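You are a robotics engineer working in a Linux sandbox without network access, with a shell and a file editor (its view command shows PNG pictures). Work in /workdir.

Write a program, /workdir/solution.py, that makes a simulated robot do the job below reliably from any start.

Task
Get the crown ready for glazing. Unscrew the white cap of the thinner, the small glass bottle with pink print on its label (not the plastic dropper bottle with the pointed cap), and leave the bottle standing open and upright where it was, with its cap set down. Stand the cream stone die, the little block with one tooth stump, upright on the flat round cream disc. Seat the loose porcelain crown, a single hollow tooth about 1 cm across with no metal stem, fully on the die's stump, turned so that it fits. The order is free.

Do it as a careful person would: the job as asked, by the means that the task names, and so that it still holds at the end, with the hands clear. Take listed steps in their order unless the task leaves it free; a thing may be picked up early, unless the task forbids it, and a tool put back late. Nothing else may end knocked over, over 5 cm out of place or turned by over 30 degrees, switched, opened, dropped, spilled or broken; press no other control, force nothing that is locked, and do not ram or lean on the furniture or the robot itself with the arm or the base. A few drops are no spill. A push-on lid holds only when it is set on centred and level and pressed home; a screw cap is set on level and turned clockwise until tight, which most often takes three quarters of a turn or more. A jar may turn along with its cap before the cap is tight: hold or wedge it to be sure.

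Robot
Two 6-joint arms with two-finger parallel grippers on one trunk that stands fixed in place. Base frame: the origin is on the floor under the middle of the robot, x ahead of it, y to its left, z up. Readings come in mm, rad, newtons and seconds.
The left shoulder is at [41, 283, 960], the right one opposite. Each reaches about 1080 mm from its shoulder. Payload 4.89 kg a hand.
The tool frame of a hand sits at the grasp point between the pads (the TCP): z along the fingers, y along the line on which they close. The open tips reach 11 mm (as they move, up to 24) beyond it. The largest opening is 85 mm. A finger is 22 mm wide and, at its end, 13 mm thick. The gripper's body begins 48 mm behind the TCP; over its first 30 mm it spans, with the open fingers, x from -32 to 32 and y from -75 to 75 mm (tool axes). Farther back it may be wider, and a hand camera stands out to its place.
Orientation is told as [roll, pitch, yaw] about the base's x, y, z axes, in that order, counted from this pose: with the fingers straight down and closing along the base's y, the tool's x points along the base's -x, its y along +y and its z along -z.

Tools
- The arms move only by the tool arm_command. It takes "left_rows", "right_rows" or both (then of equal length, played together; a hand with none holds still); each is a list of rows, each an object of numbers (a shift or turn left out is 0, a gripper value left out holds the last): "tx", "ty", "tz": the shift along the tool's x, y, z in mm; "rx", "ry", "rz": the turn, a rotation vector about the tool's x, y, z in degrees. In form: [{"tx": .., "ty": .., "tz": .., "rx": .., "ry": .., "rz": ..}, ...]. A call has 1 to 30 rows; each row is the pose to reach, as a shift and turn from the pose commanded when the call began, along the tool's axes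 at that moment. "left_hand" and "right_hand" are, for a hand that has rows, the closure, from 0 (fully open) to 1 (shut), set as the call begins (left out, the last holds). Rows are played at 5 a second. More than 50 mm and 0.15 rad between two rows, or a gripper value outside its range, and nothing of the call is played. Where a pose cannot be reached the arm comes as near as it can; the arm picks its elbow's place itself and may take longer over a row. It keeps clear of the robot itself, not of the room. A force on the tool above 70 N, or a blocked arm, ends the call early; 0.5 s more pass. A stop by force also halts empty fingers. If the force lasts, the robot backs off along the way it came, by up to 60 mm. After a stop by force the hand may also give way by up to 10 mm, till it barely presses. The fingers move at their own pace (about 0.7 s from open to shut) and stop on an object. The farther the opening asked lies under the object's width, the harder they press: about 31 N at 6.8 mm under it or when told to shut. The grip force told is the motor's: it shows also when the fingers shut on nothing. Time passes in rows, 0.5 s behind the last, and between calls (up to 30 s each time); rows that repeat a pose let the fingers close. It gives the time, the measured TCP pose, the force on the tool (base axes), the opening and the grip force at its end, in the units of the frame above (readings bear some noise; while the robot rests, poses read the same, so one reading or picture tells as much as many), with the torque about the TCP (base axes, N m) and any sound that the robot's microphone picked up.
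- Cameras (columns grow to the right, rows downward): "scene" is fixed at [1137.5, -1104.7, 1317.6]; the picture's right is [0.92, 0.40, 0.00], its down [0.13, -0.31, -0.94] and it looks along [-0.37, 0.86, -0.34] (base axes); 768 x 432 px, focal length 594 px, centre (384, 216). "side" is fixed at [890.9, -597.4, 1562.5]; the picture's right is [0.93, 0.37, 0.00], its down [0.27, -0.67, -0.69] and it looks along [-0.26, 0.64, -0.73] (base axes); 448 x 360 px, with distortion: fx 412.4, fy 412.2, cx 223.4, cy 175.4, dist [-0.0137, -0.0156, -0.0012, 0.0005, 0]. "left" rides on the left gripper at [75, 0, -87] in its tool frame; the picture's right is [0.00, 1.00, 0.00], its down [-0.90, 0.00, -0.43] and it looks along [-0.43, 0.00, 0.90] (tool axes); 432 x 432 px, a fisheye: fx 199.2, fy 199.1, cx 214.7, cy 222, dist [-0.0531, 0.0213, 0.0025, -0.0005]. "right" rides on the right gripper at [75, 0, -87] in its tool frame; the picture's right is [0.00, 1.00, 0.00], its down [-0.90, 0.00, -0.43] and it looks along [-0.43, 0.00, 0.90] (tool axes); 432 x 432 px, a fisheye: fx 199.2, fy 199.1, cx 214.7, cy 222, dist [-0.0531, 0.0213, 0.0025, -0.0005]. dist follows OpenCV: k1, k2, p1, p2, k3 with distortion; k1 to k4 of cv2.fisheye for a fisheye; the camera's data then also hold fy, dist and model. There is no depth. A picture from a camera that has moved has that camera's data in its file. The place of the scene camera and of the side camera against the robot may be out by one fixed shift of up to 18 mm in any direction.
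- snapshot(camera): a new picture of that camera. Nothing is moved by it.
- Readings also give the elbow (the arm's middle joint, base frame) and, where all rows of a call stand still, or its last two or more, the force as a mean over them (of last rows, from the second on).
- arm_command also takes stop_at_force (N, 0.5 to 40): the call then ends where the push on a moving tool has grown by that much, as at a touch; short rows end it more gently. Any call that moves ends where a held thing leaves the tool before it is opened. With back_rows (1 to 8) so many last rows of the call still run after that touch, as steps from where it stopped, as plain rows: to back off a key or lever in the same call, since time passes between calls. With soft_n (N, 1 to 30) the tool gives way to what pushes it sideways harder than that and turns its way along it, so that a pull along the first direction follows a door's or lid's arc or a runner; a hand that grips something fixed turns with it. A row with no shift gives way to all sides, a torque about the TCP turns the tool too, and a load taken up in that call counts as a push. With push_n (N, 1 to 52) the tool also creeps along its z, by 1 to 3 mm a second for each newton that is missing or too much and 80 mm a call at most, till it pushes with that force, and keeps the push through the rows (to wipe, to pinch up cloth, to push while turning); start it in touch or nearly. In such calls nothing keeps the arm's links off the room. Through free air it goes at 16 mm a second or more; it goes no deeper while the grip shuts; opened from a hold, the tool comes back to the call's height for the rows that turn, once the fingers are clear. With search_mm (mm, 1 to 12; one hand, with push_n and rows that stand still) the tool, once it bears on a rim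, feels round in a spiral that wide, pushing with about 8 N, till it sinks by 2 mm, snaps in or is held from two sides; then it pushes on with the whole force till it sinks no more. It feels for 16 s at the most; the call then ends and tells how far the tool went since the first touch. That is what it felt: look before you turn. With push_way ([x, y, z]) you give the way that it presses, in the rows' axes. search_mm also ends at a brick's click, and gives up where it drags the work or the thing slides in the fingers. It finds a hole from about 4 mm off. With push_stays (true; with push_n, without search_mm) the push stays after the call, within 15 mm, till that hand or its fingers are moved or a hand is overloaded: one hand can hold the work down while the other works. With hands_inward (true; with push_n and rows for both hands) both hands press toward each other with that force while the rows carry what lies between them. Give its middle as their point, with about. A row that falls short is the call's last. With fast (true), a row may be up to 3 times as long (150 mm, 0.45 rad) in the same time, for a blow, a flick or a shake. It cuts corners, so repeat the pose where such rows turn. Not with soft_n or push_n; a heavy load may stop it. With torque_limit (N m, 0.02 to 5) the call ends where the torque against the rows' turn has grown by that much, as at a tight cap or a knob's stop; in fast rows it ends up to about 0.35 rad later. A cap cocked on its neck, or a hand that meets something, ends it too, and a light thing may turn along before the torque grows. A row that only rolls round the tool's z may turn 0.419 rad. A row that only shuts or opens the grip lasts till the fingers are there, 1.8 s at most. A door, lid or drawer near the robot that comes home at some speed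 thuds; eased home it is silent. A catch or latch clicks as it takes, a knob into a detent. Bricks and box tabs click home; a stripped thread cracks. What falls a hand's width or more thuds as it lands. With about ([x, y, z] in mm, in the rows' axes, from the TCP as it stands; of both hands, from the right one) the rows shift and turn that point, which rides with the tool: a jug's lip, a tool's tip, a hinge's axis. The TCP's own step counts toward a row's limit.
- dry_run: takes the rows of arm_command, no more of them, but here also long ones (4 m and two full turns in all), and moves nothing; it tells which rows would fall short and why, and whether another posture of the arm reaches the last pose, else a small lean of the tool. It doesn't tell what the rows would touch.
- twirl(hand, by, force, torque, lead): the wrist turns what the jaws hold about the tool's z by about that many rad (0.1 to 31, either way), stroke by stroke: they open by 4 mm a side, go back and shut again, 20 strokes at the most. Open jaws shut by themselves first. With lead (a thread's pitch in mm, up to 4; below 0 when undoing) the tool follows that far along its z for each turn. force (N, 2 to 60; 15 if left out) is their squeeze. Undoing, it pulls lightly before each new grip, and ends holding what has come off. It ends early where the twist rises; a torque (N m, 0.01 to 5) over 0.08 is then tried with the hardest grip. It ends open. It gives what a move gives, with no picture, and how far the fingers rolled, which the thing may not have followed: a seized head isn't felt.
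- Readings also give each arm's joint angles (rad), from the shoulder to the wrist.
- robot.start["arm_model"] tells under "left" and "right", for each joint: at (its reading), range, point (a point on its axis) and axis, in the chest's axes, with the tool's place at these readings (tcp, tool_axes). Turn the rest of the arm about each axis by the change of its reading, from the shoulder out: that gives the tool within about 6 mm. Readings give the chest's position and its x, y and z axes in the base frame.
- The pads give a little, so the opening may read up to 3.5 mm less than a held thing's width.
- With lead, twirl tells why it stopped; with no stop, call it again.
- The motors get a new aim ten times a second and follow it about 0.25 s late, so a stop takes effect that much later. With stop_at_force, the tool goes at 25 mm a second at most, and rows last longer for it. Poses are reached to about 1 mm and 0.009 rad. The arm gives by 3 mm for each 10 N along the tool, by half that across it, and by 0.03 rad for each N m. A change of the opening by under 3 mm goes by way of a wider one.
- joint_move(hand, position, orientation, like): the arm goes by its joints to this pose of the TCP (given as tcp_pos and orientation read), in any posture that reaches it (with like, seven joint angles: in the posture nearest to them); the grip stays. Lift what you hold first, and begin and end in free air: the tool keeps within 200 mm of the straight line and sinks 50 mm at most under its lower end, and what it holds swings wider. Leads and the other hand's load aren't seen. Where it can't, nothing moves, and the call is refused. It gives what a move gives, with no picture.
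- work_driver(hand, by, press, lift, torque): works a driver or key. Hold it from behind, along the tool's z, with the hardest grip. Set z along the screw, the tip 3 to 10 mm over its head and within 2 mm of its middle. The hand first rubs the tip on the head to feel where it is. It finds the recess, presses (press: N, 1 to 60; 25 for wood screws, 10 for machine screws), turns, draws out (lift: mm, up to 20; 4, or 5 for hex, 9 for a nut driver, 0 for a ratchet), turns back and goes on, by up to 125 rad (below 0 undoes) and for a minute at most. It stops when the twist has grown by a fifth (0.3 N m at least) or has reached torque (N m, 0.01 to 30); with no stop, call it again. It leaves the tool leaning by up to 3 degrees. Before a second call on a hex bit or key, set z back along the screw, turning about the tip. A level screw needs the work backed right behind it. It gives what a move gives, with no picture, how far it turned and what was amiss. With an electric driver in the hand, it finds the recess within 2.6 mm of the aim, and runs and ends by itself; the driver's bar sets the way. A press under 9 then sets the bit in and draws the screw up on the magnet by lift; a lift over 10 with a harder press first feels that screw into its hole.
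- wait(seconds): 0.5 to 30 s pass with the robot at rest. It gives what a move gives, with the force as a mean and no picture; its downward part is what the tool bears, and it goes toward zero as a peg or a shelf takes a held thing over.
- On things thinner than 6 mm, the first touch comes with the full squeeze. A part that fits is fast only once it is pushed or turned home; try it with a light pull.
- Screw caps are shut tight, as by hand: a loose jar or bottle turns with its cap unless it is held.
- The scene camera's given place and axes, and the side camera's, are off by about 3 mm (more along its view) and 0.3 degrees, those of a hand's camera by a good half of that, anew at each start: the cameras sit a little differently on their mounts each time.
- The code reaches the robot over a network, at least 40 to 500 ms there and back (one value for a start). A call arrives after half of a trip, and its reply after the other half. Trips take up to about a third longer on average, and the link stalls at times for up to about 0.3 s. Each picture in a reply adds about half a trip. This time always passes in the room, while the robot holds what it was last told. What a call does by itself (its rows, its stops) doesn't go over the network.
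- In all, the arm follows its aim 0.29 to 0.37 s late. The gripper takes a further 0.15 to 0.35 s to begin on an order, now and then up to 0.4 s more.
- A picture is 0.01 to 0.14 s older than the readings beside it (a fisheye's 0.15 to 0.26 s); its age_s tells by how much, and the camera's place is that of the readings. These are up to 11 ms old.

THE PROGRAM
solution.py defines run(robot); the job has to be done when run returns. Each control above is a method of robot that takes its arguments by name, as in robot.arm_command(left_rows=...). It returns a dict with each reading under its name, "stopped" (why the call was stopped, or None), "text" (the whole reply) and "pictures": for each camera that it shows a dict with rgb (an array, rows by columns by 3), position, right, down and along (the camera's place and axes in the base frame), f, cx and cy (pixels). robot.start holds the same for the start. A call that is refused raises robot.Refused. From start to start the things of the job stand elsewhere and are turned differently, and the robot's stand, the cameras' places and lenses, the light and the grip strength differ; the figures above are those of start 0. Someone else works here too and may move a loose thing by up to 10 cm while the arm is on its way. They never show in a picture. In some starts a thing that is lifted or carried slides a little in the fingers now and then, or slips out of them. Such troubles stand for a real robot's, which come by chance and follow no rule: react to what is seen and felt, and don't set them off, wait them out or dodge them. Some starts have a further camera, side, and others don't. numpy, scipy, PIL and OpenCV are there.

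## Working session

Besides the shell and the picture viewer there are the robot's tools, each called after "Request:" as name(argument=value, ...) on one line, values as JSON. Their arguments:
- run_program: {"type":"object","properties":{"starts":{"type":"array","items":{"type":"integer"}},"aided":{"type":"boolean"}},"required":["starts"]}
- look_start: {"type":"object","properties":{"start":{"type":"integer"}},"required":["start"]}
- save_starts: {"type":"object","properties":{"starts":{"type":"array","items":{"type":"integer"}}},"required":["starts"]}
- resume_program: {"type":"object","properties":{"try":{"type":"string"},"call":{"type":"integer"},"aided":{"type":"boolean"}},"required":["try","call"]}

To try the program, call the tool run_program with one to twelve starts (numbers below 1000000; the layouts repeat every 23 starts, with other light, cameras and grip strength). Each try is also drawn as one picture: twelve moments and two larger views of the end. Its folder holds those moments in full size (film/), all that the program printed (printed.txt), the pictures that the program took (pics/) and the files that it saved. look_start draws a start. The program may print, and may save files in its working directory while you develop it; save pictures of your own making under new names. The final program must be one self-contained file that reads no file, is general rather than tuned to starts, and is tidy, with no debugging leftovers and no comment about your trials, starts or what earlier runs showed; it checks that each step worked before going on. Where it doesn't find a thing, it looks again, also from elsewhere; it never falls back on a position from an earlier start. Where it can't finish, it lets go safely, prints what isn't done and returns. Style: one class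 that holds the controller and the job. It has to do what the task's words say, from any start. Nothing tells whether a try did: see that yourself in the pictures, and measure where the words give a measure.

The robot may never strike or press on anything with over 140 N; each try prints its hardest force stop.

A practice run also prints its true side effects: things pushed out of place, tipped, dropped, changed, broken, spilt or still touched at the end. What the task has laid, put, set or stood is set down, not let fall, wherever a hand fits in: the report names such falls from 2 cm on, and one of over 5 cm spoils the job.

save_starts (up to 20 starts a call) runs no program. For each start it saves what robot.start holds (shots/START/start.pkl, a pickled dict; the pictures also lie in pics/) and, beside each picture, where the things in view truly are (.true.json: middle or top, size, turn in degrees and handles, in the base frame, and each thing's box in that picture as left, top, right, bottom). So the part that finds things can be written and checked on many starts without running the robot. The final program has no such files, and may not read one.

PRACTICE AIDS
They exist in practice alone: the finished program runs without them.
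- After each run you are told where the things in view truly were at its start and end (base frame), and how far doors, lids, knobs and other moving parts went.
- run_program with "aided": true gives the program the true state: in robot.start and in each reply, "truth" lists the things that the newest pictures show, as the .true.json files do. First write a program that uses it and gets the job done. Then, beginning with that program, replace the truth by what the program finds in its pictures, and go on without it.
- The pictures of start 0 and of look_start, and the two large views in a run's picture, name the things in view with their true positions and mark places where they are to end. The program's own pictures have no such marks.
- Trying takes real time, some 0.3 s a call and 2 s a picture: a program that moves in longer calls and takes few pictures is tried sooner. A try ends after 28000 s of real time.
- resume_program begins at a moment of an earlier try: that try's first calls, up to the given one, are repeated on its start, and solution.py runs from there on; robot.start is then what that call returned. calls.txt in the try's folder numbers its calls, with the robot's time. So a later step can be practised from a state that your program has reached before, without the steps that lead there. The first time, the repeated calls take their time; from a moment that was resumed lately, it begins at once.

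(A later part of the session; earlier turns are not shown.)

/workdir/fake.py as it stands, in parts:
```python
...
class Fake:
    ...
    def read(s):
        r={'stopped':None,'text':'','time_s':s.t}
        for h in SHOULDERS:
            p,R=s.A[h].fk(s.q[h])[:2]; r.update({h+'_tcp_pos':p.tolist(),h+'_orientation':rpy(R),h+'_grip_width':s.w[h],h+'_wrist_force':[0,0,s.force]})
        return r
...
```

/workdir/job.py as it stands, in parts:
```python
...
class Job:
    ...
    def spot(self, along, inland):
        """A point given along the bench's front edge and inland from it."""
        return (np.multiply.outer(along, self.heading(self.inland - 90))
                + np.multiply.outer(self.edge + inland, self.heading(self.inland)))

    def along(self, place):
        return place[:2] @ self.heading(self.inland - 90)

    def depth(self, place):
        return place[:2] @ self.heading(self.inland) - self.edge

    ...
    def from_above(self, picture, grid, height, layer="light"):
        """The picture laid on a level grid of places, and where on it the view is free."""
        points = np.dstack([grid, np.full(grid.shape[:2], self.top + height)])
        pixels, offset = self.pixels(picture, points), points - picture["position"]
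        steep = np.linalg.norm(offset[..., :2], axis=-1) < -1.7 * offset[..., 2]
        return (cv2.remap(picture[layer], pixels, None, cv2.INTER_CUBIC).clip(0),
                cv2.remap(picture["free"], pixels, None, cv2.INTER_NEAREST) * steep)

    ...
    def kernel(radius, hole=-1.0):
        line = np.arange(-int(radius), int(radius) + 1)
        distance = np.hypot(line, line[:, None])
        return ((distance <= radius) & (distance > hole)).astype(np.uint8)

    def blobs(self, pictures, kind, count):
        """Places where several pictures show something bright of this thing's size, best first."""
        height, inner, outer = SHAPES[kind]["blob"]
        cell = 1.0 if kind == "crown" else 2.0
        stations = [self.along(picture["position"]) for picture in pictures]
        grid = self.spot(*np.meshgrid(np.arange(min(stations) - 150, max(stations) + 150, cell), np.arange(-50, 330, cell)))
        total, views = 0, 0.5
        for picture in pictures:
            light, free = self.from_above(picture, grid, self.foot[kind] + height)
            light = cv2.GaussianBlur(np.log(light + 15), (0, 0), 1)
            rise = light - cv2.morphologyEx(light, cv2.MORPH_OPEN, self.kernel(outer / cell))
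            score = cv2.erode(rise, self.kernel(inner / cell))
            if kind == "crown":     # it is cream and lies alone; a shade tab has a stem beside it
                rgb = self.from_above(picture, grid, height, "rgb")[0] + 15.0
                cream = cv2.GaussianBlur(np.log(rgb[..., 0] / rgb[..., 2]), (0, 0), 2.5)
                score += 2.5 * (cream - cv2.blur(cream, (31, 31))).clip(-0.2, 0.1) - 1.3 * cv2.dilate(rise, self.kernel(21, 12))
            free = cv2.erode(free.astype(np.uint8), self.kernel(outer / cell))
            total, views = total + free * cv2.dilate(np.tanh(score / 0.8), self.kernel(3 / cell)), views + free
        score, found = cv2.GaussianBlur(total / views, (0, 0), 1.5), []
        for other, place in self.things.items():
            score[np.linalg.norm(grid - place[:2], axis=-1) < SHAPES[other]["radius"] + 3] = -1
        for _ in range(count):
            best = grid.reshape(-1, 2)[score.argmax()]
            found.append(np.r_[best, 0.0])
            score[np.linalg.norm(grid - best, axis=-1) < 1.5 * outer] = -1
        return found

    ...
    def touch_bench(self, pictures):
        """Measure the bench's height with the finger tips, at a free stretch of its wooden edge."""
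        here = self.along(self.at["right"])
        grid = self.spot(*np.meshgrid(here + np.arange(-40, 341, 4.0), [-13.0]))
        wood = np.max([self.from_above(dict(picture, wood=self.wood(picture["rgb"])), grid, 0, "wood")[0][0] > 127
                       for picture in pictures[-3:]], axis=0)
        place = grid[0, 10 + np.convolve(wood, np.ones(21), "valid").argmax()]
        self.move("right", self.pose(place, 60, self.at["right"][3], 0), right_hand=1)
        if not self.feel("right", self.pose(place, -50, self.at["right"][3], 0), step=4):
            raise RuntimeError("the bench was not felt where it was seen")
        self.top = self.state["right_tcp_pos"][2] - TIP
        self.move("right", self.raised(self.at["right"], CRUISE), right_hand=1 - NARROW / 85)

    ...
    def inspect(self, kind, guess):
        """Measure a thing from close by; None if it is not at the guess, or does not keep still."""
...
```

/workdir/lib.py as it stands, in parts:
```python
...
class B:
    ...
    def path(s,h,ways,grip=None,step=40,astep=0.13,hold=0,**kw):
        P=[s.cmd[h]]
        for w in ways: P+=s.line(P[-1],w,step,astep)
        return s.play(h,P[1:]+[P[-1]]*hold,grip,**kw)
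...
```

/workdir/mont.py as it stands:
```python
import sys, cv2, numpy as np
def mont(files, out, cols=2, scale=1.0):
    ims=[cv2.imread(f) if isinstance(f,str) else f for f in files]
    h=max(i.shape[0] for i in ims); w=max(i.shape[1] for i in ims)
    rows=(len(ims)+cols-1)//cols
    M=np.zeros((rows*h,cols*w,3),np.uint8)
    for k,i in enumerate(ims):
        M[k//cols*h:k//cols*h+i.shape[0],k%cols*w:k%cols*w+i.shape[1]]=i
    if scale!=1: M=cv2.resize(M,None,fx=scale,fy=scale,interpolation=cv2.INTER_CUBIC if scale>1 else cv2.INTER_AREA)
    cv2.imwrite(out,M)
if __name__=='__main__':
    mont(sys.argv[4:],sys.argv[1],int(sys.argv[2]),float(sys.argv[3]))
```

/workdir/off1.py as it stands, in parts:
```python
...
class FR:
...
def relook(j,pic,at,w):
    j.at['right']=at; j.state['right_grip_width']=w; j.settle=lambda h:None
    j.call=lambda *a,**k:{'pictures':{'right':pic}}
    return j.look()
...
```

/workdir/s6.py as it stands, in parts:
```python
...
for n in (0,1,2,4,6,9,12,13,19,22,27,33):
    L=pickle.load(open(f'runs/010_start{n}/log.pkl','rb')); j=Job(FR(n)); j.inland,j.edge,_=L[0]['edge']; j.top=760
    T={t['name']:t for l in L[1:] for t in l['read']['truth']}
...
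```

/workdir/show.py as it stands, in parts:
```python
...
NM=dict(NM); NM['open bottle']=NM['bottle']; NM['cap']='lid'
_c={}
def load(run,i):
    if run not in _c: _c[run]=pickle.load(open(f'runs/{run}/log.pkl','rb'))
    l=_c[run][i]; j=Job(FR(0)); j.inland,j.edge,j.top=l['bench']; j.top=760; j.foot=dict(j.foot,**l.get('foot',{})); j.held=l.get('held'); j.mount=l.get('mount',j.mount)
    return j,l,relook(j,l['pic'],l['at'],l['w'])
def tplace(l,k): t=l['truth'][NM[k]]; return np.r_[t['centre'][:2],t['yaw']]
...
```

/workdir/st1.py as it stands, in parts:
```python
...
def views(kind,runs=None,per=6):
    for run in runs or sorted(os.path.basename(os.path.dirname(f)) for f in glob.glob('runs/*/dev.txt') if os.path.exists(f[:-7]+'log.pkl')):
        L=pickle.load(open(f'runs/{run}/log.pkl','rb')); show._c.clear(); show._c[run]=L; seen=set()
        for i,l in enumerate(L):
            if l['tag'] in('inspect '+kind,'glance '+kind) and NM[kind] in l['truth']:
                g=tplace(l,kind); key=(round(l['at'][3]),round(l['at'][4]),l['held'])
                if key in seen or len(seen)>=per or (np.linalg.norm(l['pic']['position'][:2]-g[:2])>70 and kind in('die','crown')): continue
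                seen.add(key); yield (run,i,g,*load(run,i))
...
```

```bash
cd /workdir; cp job.py job_v1.py; python - <<'E'
s=open('job.py').read()
a=s.index('        grid = self.spot(*np.meshgrid(np.arange(min(stations) - 150')
b=s.index('        score, found = cv2.GaussianBlur(total / views')
s=s[:a]+'''        grid = self.spot(*np.meshgrid(np.arange(min(stations) - 150, max(stations) + 150, cell), np.arange(-30, 330, cell)))
        total, views = 0, 0.5
        for picture in pictures:
            light, free = self.from_above(picture, grid, self.foot[kind] + height)
            light = cv2.GaussianBlur(np.log(light + 15), (0, 0), 1)
            ground = cv2.morphologyEx(light, cv2.MORPH_OPEN, self.kernel(outer / cell))
            rise = (light - ground) * free
            score = cv2.erode(rise, self.kernel(inner / cell))
            if kind == "crown":     # it is cream and lies alone; a shade tab has a stem beside it
                rgb = self.from_above(picture, grid, height, "rgb")[0] + 15.0
                cream = cv2.GaussianBlur(np.log(rgb[..., 0] / rgb[..., 2]), (0, 0), 2.5)
                score *= 1 + 3 * (cream - cv2.blur(cream, (31, 31))).clip(-0.1, 0.1)
                score = (score - cv2.dilate(rise, self.kernel(21, 12))).clip(-0.1)
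            free = cv2.erode(free.astype(np.uint8), self.kernel(outer / cell))
            total = total + free * cv2.dilate(np.tanh(score), self.kernel(3 / cell))
            views = views + free * np.tanh(np.log(275) - ground)     # nothing stands out against the lamp's glare
'''+s[b:]
open('job.py','w').write(s)
E
cat > sv2.py <<'E'
from show import *
import glob,os,show,time,inspect
src=inspect.getsource(Job.blobs).replace('found.append(np.r_[best, 0.0])','found.append(np.r_[best, score.max()])')
import textwrap; exec(textwrap.dedent(src)); Job.blobs2=blobs
def rep(j,pics,T):
    s=''
    for k in('die','disc','bottle','crown'):
        B=j.blobs2(pics,k,8 if k!='crown' else 3); d=[np.linalg.norm(b[:2]-T[k][:2]) for b in B]; i=int(np.argmin(d))
        s+=f' {k} rank {i} d{d[i]:.0f} {B[i][2]:.2f}'
        if k=='crown': s+=' others '+str([(round(b[2],2),round(j.along(b)),round(j.depth(b))) for n,b in enumerate(B) if n!=i])
        else: j.things[k]=np.r_[T[k][:2],0]
    return s
for run in sys.argv[1:] or sorted(os.path.basename(os.path.dirname(f)) for f in glob.glob('runs/*/dev.txt') if os.path.exists(f[:-7]+'log.pkl')):
    show._c.clear(); 
    if load(run,0)[1]['tag'][:6]!='survey' or len(show._c[run])<8: continue
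    pics=[load(run,i)[2] for i in range(8)]; j,l,p=load(run,7)
    print(run,rep(j,pics,{k:tplace(l,k) for k in('die','disc','bottle','crown')}))
if not sys.argv[1:]:
  for n in (0,1,2,4,6,9,12,13,19,22,27,33):
    L=pickle.load(open(f'runs/010_start{n}/log.pkl','rb')); j=Job(FR(n)); j.inland,j.edge,_=L[0]['edge']; j.top=760
    T={t['name']:t for l in L[1:] for t in l['read']['truth']}
    pics=[relook(j,l['pic'],np.r_[l['read']['right_tcp_pos'],-45,0],85) for l in L[1:7]]
    print(n,rep(j,pics,{k:np.array(T[NM[k]]['centre']) for k in('die','disc','bottle','crown')}))
E
python sv2.py | sed 's/np.float64//g'
```

```text
016_start0  die rank 0 d11 0.74 disc rank 0 d3 0.71 bottle rank 0 d5 0.56 crown rank 0 d4 0.27 others [((0.2), 235, 244), ((0.15), 412, 148)]
016_start1  die rank 0 d7 0.59 disc rank 0 d1 0.68 bottle rank 0 d2 0.58 crown rank 0 d2 0.44 others [((0.37), 284, 240), ((0.09), 775, 232)]
016_start12  die rank 0 d5 0.65 disc rank 0 d2 0.74 bottle rank 0 d2 0.54 crown rank 0 d3 0.54 others [((0.25), 236, 238), ((0.18), 283, 242)]
016_start13  die rank 0 d9 0.75 disc rank 0 d1 0.71 bottle rank 0 d1 0.55 crown rank 0 d1 0.62 others [((0.35), 237, 241), ((0.23), 366, 329)]
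016_start19  die rank 0 d6 0.77 disc rank 0 d2 0.72 bottle rank 0 d2 0.53 crown rank 0 d2 0.57 others [((0.25), 236, 241), ((0.15), 268, 243)]
016_start2  die rank 0 d9 0.61 disc rank 0 d0 0.75 bottle rank 0 d1 0.63 crown rank 0 d5 0.65 others [((0.24), 234, 245), ((0.15), 269, 247)]
016_start22  die rank 3 d7 0.51 disc rank 0 d2 0.79 bottle rank 0 d2 0.63 crown rank 0 d1 0.57 others [((0.29), 188, 239), ((0.17), 241, 243)]
016_start4  die rank 2 d7 0.57 disc rank 0 d1 0.78 bottle rank 0 d1 0.64 crown rank 0 d3 0.61 others [((0.38), 185, 243), ((0.14), 227, 246)]
0  die rank 0 d9 0.75 disc rank 0 d2 0.73 bottle rank 0 d4 0.59 crown rank 0 d3 0.26 others [((0.17), 430, 147), ((0.16), 422, 235)]
1  die rank 1 d6 0.57 disc rank 0 d4 0.76 bottle rank 1 d3 0.50 crown rank 0 d2 0.51 others [((0.33), 285, 240), ((0.12), 321, 243)]
2  die rank 0 d9 0.62 disc rank 0 d3 0.80 bottle rank 0 d5 0.67 crown rank 0 d5 0.61 others [((0.23), 420, 235), ((0.18), 274, 249)]
4  die rank 0 d6 0.75 disc rank 0 d3 0.78 bottle rank 0 d3 0.59 crown rank 0 d2 0.52 others [((0.26), 184, 243), ((0.17), 231, 247)]
6  die rank 0 d8 0.69 disc rank 0 d2 0.77 bottle rank 0 d3 0.60 crown rank 0 d1 0.47 others [((0.18), 234, 241), ((0.14), 626, 69)]
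9  die rank 0 d9 0.75 disc rank 0 d5 0.80 bottle rank 0 d4 0.63 crown rank 0 d1 0.56 others [((0.4), 286, 244), ((0.19), 470, 234)]
12  die rank 0 d7 0.66 disc rank 0 d3 0.71 bottle rank 0 d2 0.59 crown rank 0 d2 0.59 others [((0.19), 236, 238), ((0.14), 420, 229)]
13  die rank 0 d8 0.72 disc rank 0 d4 0.76 bottle rank 0 d3 0.57 crown rank 0 d2 0.62 others [((0.31), 235, 242), ((0.23), 420, 233)]
19  die rank 0 d8 0.79 disc rank 0 d4 0.70 bottle rank 0 d3 0.64 crown rank 0 d4 0.64 others [((0.38), 900, 311), ((0.21), 421, 232)]
22  die rank 2 d7 0.54 disc rank 0 d3 0.77 bottle rank 0 d3 0.60 crown rank 0 d1 0.57 others [((0.23), 836, 272), ((0.21), 373, 230)]
27  die rank 0 d6 0.63 disc rank 0 d1 0.74 bottle rank 2 d2 0.46 crown rank 0 d1 0.58 others [((0.35), 190, 244), ((0.23), 163, 259)]
33  die rank 0 d6 0.72 disc rank 0 d2 0.69 bottle rank 0 d2 0.61 crown rank 0 d3 0.63 others [((0.4), 235, 246), ((0.16), 285, 251)]
```

```bash
cd /workdir; (python -u fake.py 0 1 2 3 4 5 6 7 8 9 10 11 > f1.out 2>&1 &) ; python -u fake.py 12 13 14 15 16 17 18 19 20 21 22 > f2.out 2>&1; sleep 20; cat f1.out f2.out | sed 's/np.float64//g' | cut -c1-330
```

```text
0  {'crown': [45.0, 0.0], 'die': [44.0, 10.0], 'cap': (12, 75, 145, -70)} lamp {'left': (69, 'open_thinner', [639.0, 101.0, 856.0]), 'right': (34, 'seat_crown', [665.0, 71.0, 806.0])} arms (47, 'open_thinner') t 222 calls 138 pics 23 cpu 10
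1  {'crown': [45.0, 0.0], 'die': [-48.0, 0.0], 'cap': (12, 55, 110, -90)} lamp {'left': (57, 'open_thinner', [732.0, 106.0, 854.0]), 'right': (33, 'seat_crown', [706.0, 79.0, 806.0])} arms (47, 'open_thinner') t 207 calls 135 pics 23 cpu 7
2  {'crown': [45.0, 0.0], 'die': [-4.0, 0.0], 'cap': (18, 45, 90, -100)} lamp {'left': (69, 'open_thinner', [763.0, 161.0, 852.0]), 'right': (22, 'stand_die', [678.0, 184.0, 816.0])} arms (54, 'open_thinner') t 214 calls 135 pics 23 cpu 8
3  {'crown': [45.0, 0.0], 'die': [-5.0, 0.0], 'cap': (18, 45, 90, -100)} lamp {'left': (69, 'open_thinner', [763.0, 161.0, 852.0]), 'right': (34, 'seat_crown', [736.0, 141.0, 806.0])} arms (54, 'open_thinner') t 199 calls 134 pics 23 cpu 7
4  {'crown': [45.0, 0.0], 'die': [-58.0, 0.0], 'cap': (12, 75, 145, -70)} lamp {'left': (58, 'prepare', [505.0, 223.0, 1066.0]), 'right': (34, 'seat_crown', [665.0, 141.0, 805.0])} arms (47, 'open_thinner') t 222 calls 136 pics 23 cpu 8
5  {'crown': [-45.0, 10.0], 'die': [31.0, 10.0], 'cap': (12, 45, 100, -100)} lamp {'left': (77, 'open_thinner', [729.0, 197.0, 852.0]), 'right': (30, 'seat_crown', [698.0, 179.0, 807.0])} arms (47, 'open_thinner') t 228 calls 138 pics 23 cpu 8
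6  {'crown': [45.0, 0.0], 'die': [-146.0, 0.0], 'cap': (12, 75, 145, -70)} lamp {'left': (61, 'prepare', [504.0, 223.0, 1078.0]), 'right': (34, 'seat_crown', [665.0, 71.0, 806.0])} arms (47, 'open_thinner') t 213 calls 135 pics 23 cpu 7
7  {'crown': [45.0, 0.0], 'die': [57.0, 0.0], 'cap': (12, 45, 100, -100)} lamp {'left': (77, 'open_thinner', [728.0, 196.0, 852.0]), 'right': (32, 'seat_crown', [678.0, 185.0, 806.0])} arms (47, 'open_thinner') t 214 calls 136 pics 23 cpu 8
8  {'crown': [45.0, 0.0], 'die': [-35.0, 0.0], 'cap': (12, 55, 110, -90)} lamp {'left': (58, 'open_thinner', [732.0, 105.0, 855.0]), 'right': (34, 'seat_crown', [736.0, 71.0, 806.0])} arms (47, 'open_thinner') t 208 calls 136 pics 23 cpu 9
9  {'crown': [45.0, 0.0], 'die': [32.0, 0.0], 'cap': (12, 75, 145, -70)} lamp {'left': (60, 'open_thinner', [674.0, 65.0, 855.0]), 'right': (34, 'seat_crown', [701.0, 35.0, 806.0])} arms (47, 'open_thinner') t 227 calls 136 pics 23 cpu 11
10  {'crown': [-45.0, 0.0], 'die': [30.0, 0.0], 'cap': (18, 45, 90, -100)} lamp {'left': (69, 'open_thinner', [763.0, 161.0, 852.0]), 'right': (34, 'seat_crown', [736.0, 141.0, 806.0])} arms (54, 'open_thinner') t 200 calls 135 pics 23 cpu 10
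11  {'crown': [-45.0, 0.0], 'die': [91.0, 10.0], 'cap': (12, 75, 145, -70)} lamp {'left': (51, 'prepare', [510.0, 207.0, 1049.0]), 'right': (34, 'seat_crown', [665.0, 71.0, 806.0])} arms (47, 'open_thinner') t 222 calls 136 pics 23 cpu 7
12  {'crown': [45.0, 0.0], 'die': [41.0, 0.0], 'cap': (12, 75, 145, -70)} lamp {'left': (69, 'open_thinner', [658.0, 87.0, 852.0]), 'right': (20, 'stand_die', [667.0, 100.0, 816.0])} arms (47, 'open_thinner') t 226 calls 136 pics 23 cpu 13
13  {'crown': [-45.0, 0.0], 'die': [-84.0, 0.0], 'cap': (12, 75, 145, -70)} lamp {'left': (52, 'prepare', [510.0, 208.0, 1058.0]), 'right': (34, 'seat_crown', [665.0, 71.0, 806.0])} arms (47, 'open_thinner') t 214 calls 135 pics 23 cpu 10
14  {'crown': [45.0, 0.0], 'die': [-39.0, 0.0], 'cap': (12, 75, 130, -70)} lamp {'left': (79, 'open_thinner', [694.0, 123.0, 852.0]), 'right': (34, 'seat_crown', [701.0, 106.0, 806.0])} arms (47, 'open_thinner') t 199 calls 134 pics 23 cpu 8
15  {'crown': [45.0, 0.0], 'die': [-38.0, 0.0], 'cap': (12, 75, 145, -70)} lamp {'left': (37, 'prepare', [529.0, 155.0, 1080.0]), 'right': (34, 'seat_crown', [665.0, 70.0, 806.0])} arms (47, 'open_thinner') t 212 calls 134 pics 23 cpu 7
16  {'crown': [-45.0, 0.0], 'die': [38.0, 0.0], 'cap': (12, 55, 110, -90)} lamp {'left': (58, 'open_thinner', [732.0, 104.0, 855.0]), 'right': (34, 'seat_crown', [736.0, 70.0, 806.0])} arms (47, 'open_thinner') t 220 calls 135 pics 23 cpu 7
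17  {'crown': [-45.0, 0.0], 'die': [77.0, 0.0], 'cap': (12, 75, 130, -70)} lamp {'left': (78, 'open_thinner', [696.0, 122.0, 854.0]), 'right': (34, 'seat_crown', [674.0, 110.0, 806.0])} arms (47, 'open_thinner') t 218 calls 136 pics 23 cpu 8
18  {'crown': [45.0, 0.0], 'die': [46.0, 0.0], 'cap': (12, 75, 145, -70)} lamp {'left': (79, 'open_thinner', [624.0, 122.0, 853.0]), 'right': (34, 'seat_crown', [630.0, 106.0, 806.0])} arms (47, 'open_thinner') t 218 calls 135 pics 23 cpu 7
19  {'crown': [-45.0, 0.0], 'die': [61.0, 0.0], 'cap': (12, 75, 130, -70)} lamp {'left': (56, 'prepare', [550.0, 279.0, 1014.0]), 'right': (34, 'seat_crown', [701.0, 106.0, 806.0])} arms (47, 'open_thinner') t 205 calls 135 pics 23 cpu 12
20  {'crown': [45.0, 0.0], 'die': [-56.0, 0.0], 'cap': (18, 45, 90, -100)} lamp {'left': (69, 'open_thinner', [763.0, 161.0, 852.0]), 'right': (32, 'seat_crown', [699.0, 136.0, 815.0])} arms (54, 'open_thinner') t 195 calls 134 pics 23 cpu 9
21  {'crown': [-45.0, 0.0], 'die': [62.0, 0.0], 'cap': (12, 55, 110, -90)} lamp {'left': (57, 'open_thinner', [733.0, 104.0, 856.0]), 'right': (34, 'seat_crown', [736.0, 70.0, 805.0])} arms (47, 'open_thinner') t 220 calls 136 pics 23 cpu 11
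22  {'crown': [135.0, 0.0], 'die': [-46.0, 0.0], 'cap': (12, 45, 100, -100)} lamp {'left': (77, 'open_thinner', [729.0, 196.0, 853.0]), 'right': (29, 'stand_die', [633.0, 214.0, 814.0])} arms (47, 'open_thinner') t 223 calls 138 pics 23 cpu 8
```

```bash
cd /workdir; cat job.py dev.py > solution.py
```

```text
(no output)
```

Request:
run_program(starts=[92,93,94,95,96,97,98,99,100,101,102,103], aided=true)

```text
start 92: the program ran to its end; ended at 376 s after 192 calls; force stops 0; side effects: none; picture: runs/019_start92/film.png
truly, at the start (base frame, mm): thinner bottle middle [813.0, -64.0, 792.0], turned -45.0 degrees; stone die middle [629.0, -91.0, 773.0], turned -129.0 degrees; flat firing disc middle [936.0, -177.0, 764.0], turned -27.0 degrees; lamp head middle [660.0, 151.0, 1257.0], turned to -0.0 degrees (shut 0.0, open 35.0); syringe cap middle [601.0, 268.0, 767.0], turned 137.0 degrees; lower lamp arm middle [530.0, 513.0, 1046.0], turned to -0.0 degrees (shut 0.0, open 25.0); glaze syringe middle [638.0, 233.0, 767.0], turned 137.0 degrees; ceramic-tipped tweezers leaf middle [652.0, 246.0, 767.0], turned to 4.5 degrees (shut 0.0, open 4.0); ceramic-tipped tweezers middle [658.0, 245.0, 761.0], turned -45.0 degrees; shade tab middle [599.0, 346.0, 767.0], turned 5.0 degrees; shade tab middle [608.0, 348.0, 767.0], turned 5.0 degrees; shade tab middle [617.0, 350.0, 767.0], turned 5.0 degrees; shade tab middle [627.0, 349.0, 767.0], turned 5.0 degrees; syringe plunger middle [695.0, 179.0, 767.0], slid to -0.0 (shut 0.0, open 45.0); shade guide middle [671.0, 332.0, 766.0], turned 5.0 degrees; shade tab middle [645.0, 353.0, 767.0], turned 5.0 degrees
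truly, at the end (base frame, mm): thinner bottle middle [813.0, -63.0, 792.0], turned -44.0 degrees; stone die middle [936.0, -178.0, 781.0], turned -93.0 degrees; flat firing disc middle [936.0, -177.0, 764.0], turned -27.0 degrees; lid middle [780.0, -10.0, 767.0], turned 14.0 degrees; shade tab middle [830.0, 38.0, 762.0], turned 33.0 degrees; lower lamp arm middle [530.0, 513.0, 1046.0], turned to -0.0 degrees (shut 0.0, open 25.0); porcelain crown middle [941.0, -170.0, 791.0], turned -96.0 degrees; shade tab middle [840.0, 55.0, 762.0], turned 55.0 degrees; blue spatula middle [918.0, -51.0, 762.0], turned 132.0 degrees; shade tab middle [749.0, 116.0, 762.0], turned 46.0 degrees; paper tissue middle [945.0, 38.0, 768.0]; blue spatula middle [964.0, 37.0, 771.0], turned 71.0 degrees; lamp swivel middle [553.0, 519.0, 813.0], turned to -0.0 degrees (shut 0.0, open 100.0); syringe plunger middle [695.0, 179.0, 767.0], slid to -0.0 (shut 0.0, open 45.0); paper tissue middle [974.0, 44.0, 769.0]; glass slab middle [969.0, 52.0, 763.0], turned -52.0 degrees
truly, parts that move: lamp head turns from 0 (shut) to 35 (open) degrees: -0 at the start, -0 to -0 on the way, -0 at the end; lower lamp arm turns from 0 (shut) to 25 (open) degrees: -0 at the start, -0 to -0 on the way, -0 at the end; ceramic-tipped tweezers leaf turns from 0 (shut) to 4 (open) degrees: 4.5 at the start, 4.5 to 4.5 on the way, 4.5 at the end; syringe plunger slides from 0 (shut) to 45 (open) mm: -0 at the start, -0 to -0 on the way, -0 at the end; lamp swivel turns from 0 (shut) to 100 (open) degrees: -0 at the start, -0 to -0 on the way, -0 at the end; powder jar lid turns from 0 (shut) to 170 (open) degrees: 128 at the start, 128 to 128 on the way, 128 at the end; locking tweezers leaf turns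 from 0 (shut) to 4 (open) degrees: 4.5 at the start, 4.5 to 4.5 on the way, 4.5 at the end; tweezers slide lock slides from 0 (shut) to 80 (open) mm: 0 at the start, 0 to 0 on the way, 0 at the end

start 93: the program ran to its end; ended at 353 s after 193 calls; force stops 0; side effects: none; picture: runs/019_start93/film.png
truly, at the start (base frame, mm): thinner bottle middle [884.0, -63.0, 792.0], turned -45.0 degrees; stone die middle [579.0, 86.0, 773.0], turned -41.0 degrees; flat firing disc middle [784.0, -159.0, 764.0], turned 37.0 degrees; upper lamp arm middle [655.0, 369.0, 1281.0], turned to -0.0 degrees (shut 0.0, open 45.0); lower lamp arm middle [600.0, 513.0, 1046.0], turned to -0.0 degrees (shut 0.0, open 25.0); lamp head middle [730.0, 151.0, 1257.0], turned to -0.0 degrees (shut 0.0, open 35.0); syringe cap middle [672.0, 268.0, 767.0], turned 137.0 degrees; lamp button middle [747.0, 111.0, 1302.0], slid to -0.0 (shut 0.0, open 3.0); glaze syringe middle [709.0, 233.0, 767.0], turned 137.0 degrees; ceramic-tipped tweezers leaf middle [723.0, 246.0, 767.0], turned to 4.5 degrees (shut 0.0, open 4.0); ceramic-tipped tweezers middle [729.0, 245.0, 761.0], turned -45.0 degrees; shade guide middle [742.0, 332.0, 766.0], turned 6.0 degrees; syringe plunger middle [766.0, 179.0, 767.0], slid to -0.0 (shut 0.0, open 45.0); lid middle [884.0, -63.0, 820.0], turned -45.0 degrees; lamp swivel middle [624.0, 520.0, 813.0], turned to -0.0 degrees (shut 0.0, open 100.0); shade tab middle [744.0, 356.0, 767.0], turned 6.0 degrees
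truly, at the end (base frame, mm): thinner bottle middle [884.0, -62.0, 792.0], turned -45.0 degrees; stone die middle [783.0, -155.0, 781.0], turned -73.0 degrees; flat firing disc middle [784.0, -159.0, 764.0], turned 37.0 degrees; porcelain crown middle [784.0, -146.0, 791.0], turned -75.0 degrees; lid middle [892.0, -137.0, 767.0], turned -22.0 degrees; shade tab middle [901.0, 38.0, 762.0], turned 33.0 degrees; shade tab middle [911.0, 55.0, 762.0], turned 55.0 degrees; blue spatula middle [989.0, -50.0, 762.0], turned 132.0 degrees; shade tab middle [819.0, 116.0, 762.0], turned 46.0 degrees; lower lamp arm middle [600.0, 513.0, 1046.0], turned to -0.0 degrees (shut 0.0, open 25.0); paper tissue middle [1016.0, 38.0, 768.0]; blue spatula middle [1034.0, 38.0, 771.0], turned 71.0 degrees; syringe plunger middle [766.0, 179.0, 767.0], slid to -0.0 (shut 0.0, open 45.0); paper tissue middle [1045.0, 45.0, 769.0]; glass slab middle [1039.0, 53.0, 763.0], turned -52.0 degrees; stain brush middle [923.0, 185.0, 783.0], turned 31.0 degrees
truly, parts that move: upper lamp arm turns from 0 (shut) to 45 (open) degrees: -0 at the start, -0 to -0 on the way, -0 at the end; lower lamp arm turns from 0 (shut) to 25 (open) degrees: -0 at the start, -0 to -0 on the way, -0 at the end; lamp head turns from 0 (shut) to 35 (open) degrees: -0 at the start, -0 to -0 on the way, -0 at the end; lamp button slides from 0 (shut) to 3 (open) mm: -0 at the start, -0 to -0 on the way, -0 at the end; ceramic-tipped tweezers leaf turns from 0 (shut) to 4 (open) degrees: 4.5 at the start, 4.5 to 4.5 on the way, 4.5 at the end; syringe plunger slides from 0 (shut) to 45 (open) mm: -0 at the start, -0 to -0 on the way, -0 at the end; lamp swivel turns from 0 (shut) to 100 (open) degrees: -0 at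 the start, -0 to -0 on the way, -0 at the end; powder jar lid turns from 0 (shut) to 170 (open) degrees: 128 at the start, 128 to 128 on the way, 128 at the end

start 94: the program ran to its end; ended at 680 s after 370 calls; force stops 0; side effects: none; picture: runs/019_start94/film.png
truly, at the start (base frame, mm): thinner bottle middle [884.0, 7.0, 792.0], turned -45.0 degrees; stone die middle [646.0, 228.0, 773.0], turned -177.0 degrees; flat firing disc middle [909.0, -129.0, 764.0], turned -66.0 degrees; lamp head middle [730.0, 221.0, 1257.0], turned to -0.0 degrees (shut 0.0, open 35.0); lamp button middle [747.0, 182.0, 1302.0], slid to -0.0 (shut 0.0, open 3.0); syringe cap middle [672.0, 338.0, 767.0], turned 137.0 degrees; glaze syringe middle [709.0, 303.0, 767.0], turned 137.0 degrees; ceramic-tipped tweezers leaf middle [723.0, 316.0, 767.0], turned to 4.5 degrees (shut 0.0, open 4.0); lower lamp arm middle [601.0, 584.0, 1046.0], turned to -0.0 degrees (shut 0.0, open 25.0); ceramic-tipped tweezers middle [729.0, 316.0, 761.0], turned -45.0 degrees; porcelain crown middle [735.0, 141.0, 765.0], turned -45.0 degrees; syringe plunger middle [766.0, 249.0, 767.0], slid to -0.0 (shut 0.0, open 45.0); shade guide middle [742.0, 402.0, 766.0], turned 5.0 degrees; shade tab middle [819.0, 187.0, 762.0], turned 46.0 degrees; thin glaze brush middle [827.0, 283.0, 762.0], turned -47.0 degrees; mixing paper middle [873.0, 332.0, 780.0]
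truly, at the end (base frame, mm): thinner bottle middle [884.0, 7.0, 792.0], turned -45.0 degrees; stone die middle [910.0, -129.0, 781.0], turned 106.0 degrees; flat firing disc middle [909.0, -129.0, 764.0], turned -66.0 degrees; lid middle [831.0, -45.0, 767.0], turned -22.0 degrees; porcelain crown middle [909.0, -139.0, 791.0], turned 104.0 degrees; shade tab middle [901.0, 109.0, 762.0], turned 33.0 degrees; shade tab middle [911.0, 126.0, 762.0], turned 55.0 degrees; blue spatula middle [989.0, 20.0, 762.0], turned 132.0 degrees; shade tab middle [819.0, 187.0, 762.0], turned 46.0 degrees; paper tissue middle [1016.0, 109.0, 768.0]; blue spatula middle [1035.0, 108.0, 771.0], turned 71.0 degrees; syringe plunger middle [766.0, 249.0, 767.0], slid to -0.0 (shut 0.0, open 45.0); paper tissue middle [1045.0, 115.0, 769.0]; lower lamp arm middle [601.0, 584.0, 1046.0], turned to -0.0 degrees (shut 0.0, open 25.0); glass slab middle [1039.0, 123.0, 763.0], turned -52.0 degrees; stain brush middle [923.0, 255.0, 783.0], turned 31.0 degrees
truly, parts that move: lamp head turns from 0 (shut) to 35 (open) degrees: -0 at the start, -0 to -0 on the way, -0 at the end; lamp button slides from 0 (shut) to 3 (open) mm: -0 at the start, -0 to -0 on the way, -0 at the end; ceramic-tipped tweezers leaf turns from 0 (shut) to 4 (open) degrees: 4.5 at the start, 4.5 to 4.5 on the way, 4.5 at the end; lower lamp arm turns from 0 (shut) to 25 (open) degrees: -0 at the start, -0 to -0 on the way, -0 at the end; syringe plunger slides from 0 (shut) to 45 (open) mm: -0 at the start, -0 to -0 on the way, -0 at the end; lamp swivel turns from 0 (shut) to 100 (open) degrees: -0 at the start, -0 to -0 on the way, -0 at the end; locking tweezers leaf turns from 0 (shut) to 4 (open) degrees: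 4.5 at the start, 4.5 to 4.5 on the way, 4.5 at the end; tweezers slide lock slides from 0 (shut) to 80 (open) mm: 0 at the start, 0 to 0 on the way, 0 at the end
seat_crown: the die is no longer where it was

start 95: the program ran to its end; ended at 450 s after 255 calls; force stops 0; side effects: none; picture: runs/019_start95/film.png
truly, at the start (base frame, mm): thinner bottle middle [884.0, 7.0, 792.0], turned -45.0 degrees; stone die middle [700.0, -16.0, 773.0], turned -178.0 degrees; flat firing disc middle [820.0, -101.0, 764.0], turned 8.0 degrees; lamp head middle [730.0, 221.0, 1257.0], turned to -0.0 degrees (shut 0.0, open 35.0); porcelain crown middle [735.0, 141.0, 765.0], turned -45.0 degrees; glaze syringe middle [709.0, 303.0, 767.0], turned 137.0 degrees; syringe cap middle [672.0, 338.0, 767.0], turned 137.0 degrees; ceramic-tipped tweezers leaf middle [723.0, 316.0, 767.0], turned to 4.5 degrees (shut 0.0, open 4.0); syringe plunger middle [766.0, 249.0, 767.0], slid to -0.0 (shut 0.0, open 45.0); ceramic-tipped tweezers middle [729.0, 316.0, 761.0], turned -45.0 degrees; upper lamp arm middle [655.0, 439.0, 1281.0], turned to -0.0 degrees (shut 0.0, open 45.0); shade tab middle [819.0, 187.0, 762.0], turned 46.0 degrees; shade guide middle [742.0, 402.0, 766.0], turned 5.0 degrees; thin glaze brush middle [827.0, 283.0, 762.0], turned -47.0 degrees; lower lamp arm middle [601.0, 584.0, 1046.0], turned to -0.0 degrees (shut 0.0, open 25.0); mixing paper middle [873.0, 332.0, 780.0]
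truly, at the end (base frame, mm): thinner bottle middle [884.0, 7.0, 792.0], turned -46.0 degrees; stone die middle [821.0, -101.0, 781.0], turned 167.0 degrees; flat firing disc middle [820.0, -101.0, 764.0], turned 8.0 degrees; porcelain crown middle [829.0, -106.0, 791.0], turned 167.0 degrees; lid middle [893.0, -65.0, 767.0], turned -3.0 degrees; shade tab middle [901.0, 109.0, 762.0], turned 33.0 degrees; shade tab middle [911.0, 126.0, 762.0], turned 55.0 degrees; blue spatula middle [989.0, 20.0, 762.0], turned 132.0 degrees; shade tab middle [819.0, 187.0, 762.0], turned 46.0 degrees; paper tissue middle [1016.0, 109.0, 768.0]; blue spatula middle [1035.0, 108.0, 771.0], turned 71.0 degrees; syringe plunger middle [766.0, 249.0, 767.0], slid to -0.0 (shut 0.0, open 45.0); paper tissue middle [1045.0, 115.0, 769.0]; glass slab middle [1039.0, 123.0, 763.0], turned -52.0 degrees; lower lamp arm middle [601.0, 584.0, 1046.0], turned to -0.0 degrees (shut 0.0, open 25.0); stain brush middle [923.0, 255.0, 783.0], turned 31.0 degrees
truly, parts that move: lamp head turns from 0 (shut) to 35 (open) degrees: -0 at the start, -0 to -0 on the way, -0 at the end; ceramic-tipped tweezers leaf turns from 0 (shut) to 4 (open) degrees: 4.5 at the start, 4.5 to 4.5 on the way, 4.5 at the end; syringe plunger slides from 0 (shut) to 45 (open) mm: -0 at the start, -0 to -0 on the way, -0 at the end; upper lamp arm turns from 0 (shut) to 45 (open) degrees: -0 at the start, -0 to -0 on the way, -0 at the end; lower lamp arm turns from 0 (shut) to 25 (open) degrees: -0 at the start, -0 to -0 on the way, -0 at the end; lamp swivel turns from 0 (shut) to 100 (open) degrees: -0 at the start, -0 to -0 on the way, -0 at the end; locking tweezers leaf turns from 0 (shut) to 4 (open)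 degrees: 4.5 at the start, 4.5 to 4.5 on the way, 4.5 at the end; tweezers slide lock slides from 0 (shut) to 80 (open) mm: 0 at the start, 0 to 0 on the way, 0 at the end

start 96: the program ran to its end; ended at 392 s after 188 calls; force stops 0; side effects: none; picture: runs/019_start96/film.png
truly, at the start (base frame, mm): thinner bottle middle [813.0, 7.0, 792.0], turned -45.0 degrees; stone die middle [777.0, 46.0, 773.0], turned -148.0 degrees; flat firing disc middle [859.0, -234.0, 764.0], turned 112.0 degrees; lamp head middle [660.0, 221.0, 1257.0], turned to -0.0 degrees (shut 0.0, open 35.0); syringe cap middle [601.0, 338.0, 767.0], turned 137.0 degrees; glaze syringe middle [638.0, 303.0, 767.0], turned 137.0 degrees; ceramic-tipped tweezers leaf middle [652.0, 316.0, 767.0], turned to 4.5 degrees (shut 0.0, open 4.0); ceramic-tipped tweezers middle [658.0, 316.0, 761.0], turned -45.0 degrees; syringe plunger middle [695.0, 249.0, 767.0], slid to -0.0 (shut 0.0, open 45.0); porcelain crown middle [665.0, 141.0, 765.0], turned -45.0 degrees; lower lamp arm middle [530.0, 584.0, 1046.0], turned to -0.0 degrees (shut 0.0, open 25.0); shade guide middle [671.0, 402.0, 766.0], turned 5.0 degrees; shade tab middle [749.0, 187.0, 762.0], turned 46.0 degrees; thin glaze brush middle [757.0, 283.0, 762.0], turned -47.0 degrees; mixing paper middle [802.0, 332.0, 780.0]; lamp swivel middle [553.0, 590.0, 813.0], turned to -0.0 degrees (shut 0.0, open 100.0)
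truly, at the end (base frame, mm): thinner bottle middle [812.0, 8.0, 792.0], turned -45.0 degrees; stone die middle [861.0, -234.0, 781.0], turned -171.0 degrees; flat firing disc middle [859.0, -234.0, 764.0], turned 112.0 degrees; lid middle [847.0, -44.0, 767.0], turned 13.0 degrees; shade tab middle [830.0, 109.0, 762.0], turned 33.0 degrees; shade tab middle [840.0, 126.0, 762.0], turned 55.0 degrees; blue spatula middle [918.0, 20.0, 762.0], turned 132.0 degrees; porcelain crown middle [870.0, -236.0, 791.0], turned -173.0 degrees; shade tab middle [749.0, 187.0, 762.0], turned 46.0 degrees; lower lamp arm middle [530.0, 584.0, 1046.0], turned to -0.0 degrees (shut 0.0, open 25.0); paper tissue middle [945.0, 109.0, 768.0]; blue spatula middle [964.0, 108.0, 771.0], turned 71.0 degrees; syringe plunger middle [695.0, 249.0, 767.0], slid to -0.0 (shut 0.0, open 45.0); paper tissue middle [974.0, 115.0, 769.0]; glass slab middle [969.0, 123.0, 763.0], turned -52.0 degrees; stain brush middle [852.0, 255.0, 783.0], turned 31.0 degrees
truly, parts that move: lamp head turns from 0 (shut) to 35 (open) degrees: -0 at the start, -0 to -0 on the way, -0 at the end; ceramic-tipped tweezers leaf turns from 0 (shut) to 4 (open) degrees: 4.5 at the start, 4.5 to 4.5 on the way, 4.5 at the end; syringe plunger slides from 0 (shut) to 45 (open) mm: -0 at the start, -0 to -0 on the way, -0 at the end; lower lamp arm turns from 0 (shut) to 25 (open) degrees: -0 at the start, -0 to -0 on the way, -0 at the end; lamp swivel turns from 0 (shut) to 100 (open) degrees: -0 at the start, -0 to -0 on the way, -0 at the end; powder jar lid turns from 0 (shut) to 170 (open) degrees: 128 at the start, 128 to 128 on the way, 128 at the end; locking tweezers leaf turns from 0 (shut) to 4 (open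) degrees: 4.5 at the start, 4.5 to 4.5 on the way, 4.5 at the end; tweezers slide lock slides from 0 (shut) to 80 (open) mm: 0 at the start, 0 to 0 on the way, 0 at the end

start 97: the program ran to its end; ended at 372 s after 197 calls; force stops 0; side effects: none; picture: runs/019_start97/film.png
truly, at the start (base frame, mm): thinner bottle middle [849.0, 43.0, 792.0], turned -45.0 degrees; stone die middle [774.0, 146.0, 773.0], turned 38.0 degrees; flat firing disc middle [918.0, -145.0, 764.0], turned -21.0 degrees; lamp head middle [695.0, 257.0, 1257.0], turned to -0.0 degrees (shut 0.0, open 35.0); syringe cap middle [636.0, 374.0, 767.0], turned 137.0 degrees; glaze syringe middle [673.0, 339.0, 767.0], turned 137.0 degrees; lid middle [849.0, 43.0, 820.0], turned -45.0 degrees; lower lamp arm middle [565.0, 619.0, 1046.0], turned to -0.0 degrees (shut 0.0, open 25.0); porcelain crown middle [700.0, 177.0, 765.0], turned -45.0 degrees; ceramic-tipped tweezers leaf middle [688.0, 352.0, 767.0], turned to 4.5 degrees (shut 0.0, open 4.0); ceramic-tipped tweezers middle [693.0, 351.0, 761.0], turned -45.0 degrees; syringe plunger middle [730.0, 285.0, 767.0], slid to -0.0 (shut 0.0, open 45.0); shade guide middle [706.0, 438.0, 766.0], turned 6.0 degrees; shade tab middle [784.0, 223.0, 762.0], turned 46.0 degrees; thin glaze brush middle [792.0, 319.0, 762.0], turned -47.0 degrees
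truly, at the end (base frame, mm): thinner bottle middle [849.0, 43.0, 792.0], turned -46.0 degrees; stone die middle [919.0, -147.0, 781.0], turned 106.0 degrees; flat firing disc middle [918.0, -145.0, 764.0], turned -21.0 degrees; lid middle [857.0, -35.0, 767.0], turned -23.0 degrees; porcelain crown middle [918.0, -157.0, 791.0], turned 103.0 degrees; shade tab middle [866.0, 144.0, 762.0], turned 33.0 degrees; blue spatula middle [954.0, 56.0, 762.0], turned 132.0 degrees; shade tab middle [876.0, 162.0, 762.0], turned 55.0 degrees; shade tab middle [784.0, 223.0, 762.0], turned 46.0 degrees; paper tissue middle [981.0, 144.0, 768.0]; blue spatula middle [999.0, 144.0, 771.0], turned 71.0 degrees; syringe plunger middle [730.0, 285.0, 767.0], slid to -0.0 (shut 0.0, open 45.0); lower lamp arm middle [565.0, 619.0, 1046.0], turned to -0.0 degrees (shut 0.0, open 25.0); paper tissue middle [1009.0, 151.0, 769.0]; glass slab middle [1004.0, 159.0, 763.0], turned -52.0 degrees; stain brush middle [887.0, 291.0, 783.0], turned 31.0 degrees
truly, parts that move: lamp head turns from 0 (shut) to 35 (open) degrees: -0 at the start, -0 to -0 on the way, -0 at the end; lower lamp arm turns from 0 (shut) to 25 (open) degrees: -0 at the start, -0 to -0 on the way, -0 at the end; ceramic-tipped tweezers leaf turns from 0 (shut) to 4 (open) degrees: 4.5 at the start, 4.5 to 4.5 on the way, 4.5 at the end; syringe plunger slides from 0 (shut) to 45 (open) mm: -0 at the start, -0 to -0 on the way, -0 at the end; lamp swivel turns from 0 (shut) to 100 (open) degrees: -0 at the start, -0 to -0 on the way, -0 at the end; locking tweezers leaf turns from 0 (shut) to 4 (open) degrees: 4.5 at the start, 4.5 to 4.5 on the way, 4.5 at the end; tweezers slide lock slides from 0 (shut) to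 80 (open) mm: 0 at the start, 0 to 0 on the way, 0 at the end; powder jar lid turns from 0 (shut) to 170 (open) degrees: 128 at the start, 128 to 128 on the way, 128 at the end

start 98: the program ran to its end; ended at 419 s after 196 calls; force stops 0; side effects: none; picture: runs/019_start98/film.png
truly, at the start (base frame, mm): thinner bottle middle [813.0, -64.0, 792.0], turned -45.0 degrees; stone die middle [786.0, -133.0, 773.0], turned -139.0 degrees; flat firing disc middle [810.0, -212.0, 764.0], turned 17.0 degrees; lamp head middle [660.0, 151.0, 1257.0], turned to -0.0 degrees (shut 0.0, open 35.0); lamp button middle [676.0, 111.0, 1302.0], slid to -0.0 (shut 0.0, open 3.0); upper lamp arm middle [584.0, 368.0, 1281.0], turned to -0.0 degrees (shut 0.0, open 45.0); glaze syringe middle [638.0, 233.0, 767.0], turned 137.0 degrees; syringe cap middle [601.0, 268.0, 767.0], turned 137.0 degrees; ceramic-tipped tweezers leaf middle [652.0, 246.0, 767.0], turned to 4.5 degrees (shut 0.0, open 4.0); porcelain crown middle [665.0, 71.0, 765.0], turned -45.0 degrees; lower lamp arm middle [530.0, 513.0, 1046.0], turned to -0.0 degrees (shut 0.0, open 25.0); syringe plunger middle [695.0, 179.0, 767.0], slid to -0.0 (shut 0.0, open 45.0); ceramic-tipped tweezers middle [658.0, 245.0, 761.0], turned -45.0 degrees; shade tab middle [749.0, 116.0, 762.0], turned 46.0 degrees; shade guide middle [671.0, 332.0, 766.0], turned 5.0 degrees; thin glaze brush middle [757.0, 212.0, 762.0], turned -47.0 degrees
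truly, at the end (base frame, mm): thinner bottle middle [813.0, -64.0, 792.0], turned -45.0 degrees; stone die middle [811.0, -210.0, 781.0], turned -114.0 degrees; flat firing disc middle [810.0, -212.0, 764.0], turned 17.0 degrees; lid middle [760.0, -32.0, 767.0], turned 14.0 degrees; porcelain crown middle [818.0, -204.0, 791.0], turned -117.0 degrees; lower lamp arm middle [530.0, 513.0, 1046.0], turned to -0.0 degrees (shut 0.0, open 25.0); shade tab middle [830.0, 38.0, 762.0], turned 33.0 degrees; shade tab middle [840.0, 55.0, 762.0], turned 55.0 degrees; blue spatula middle [918.0, -51.0, 762.0], turned 132.0 degrees; shade tab middle [749.0, 116.0, 762.0], turned 46.0 degrees; paper tissue middle [945.0, 38.0, 768.0]; blue spatula middle [964.0, 37.0, 771.0], turned 71.0 degrees; lamp swivel middle [553.0, 519.0, 813.0], turned to -0.0 degrees (shut 0.0, open 100.0); syringe plunger middle [695.0, 179.0, 767.0], slid to -0.0 (shut 0.0, open 45.0); paper tissue middle [974.0, 44.0, 769.0]; glass slab middle [969.0, 52.0, 763.0], turned -52.0 degrees
truly, parts that move: lamp head turns from 0 (shut) to 35 (open) degrees: -0 at the start, -0 to -0 on the way, -0 at the end; lamp button slides from 0 (shut) to 3 (open) mm: -0 at the start, -0 to -0 on the way, -0 at the end; upper lamp arm turns from 0 (shut) to 45 (open) degrees: -0 at the start, -0 to -0 on the way, -0 at the end; ceramic-tipped tweezers leaf turns from 0 (shut) to 4 (open) degrees: 4.5 at the start, 4.5 to 4.5 on the way, 4.5 at the end; lower lamp arm turns from 0 (shut) to 25 (open) degrees: -0 at the start, -0 to -0 on the way, -0 at the end; syringe plunger slides from 0 (shut) to 45 (open) mm: -0 at the start, -0 to -0 on the way, -0 at the end; lamp swivel turns from 0 (shut) to 100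 (open) degrees: -0 at the start, -0 to -0 on the way, -0 at the end; powder jar lid turns from 0 (shut) to 170 (open) degrees: 128 at the start, 128 to 128 on the way, 128 at the end

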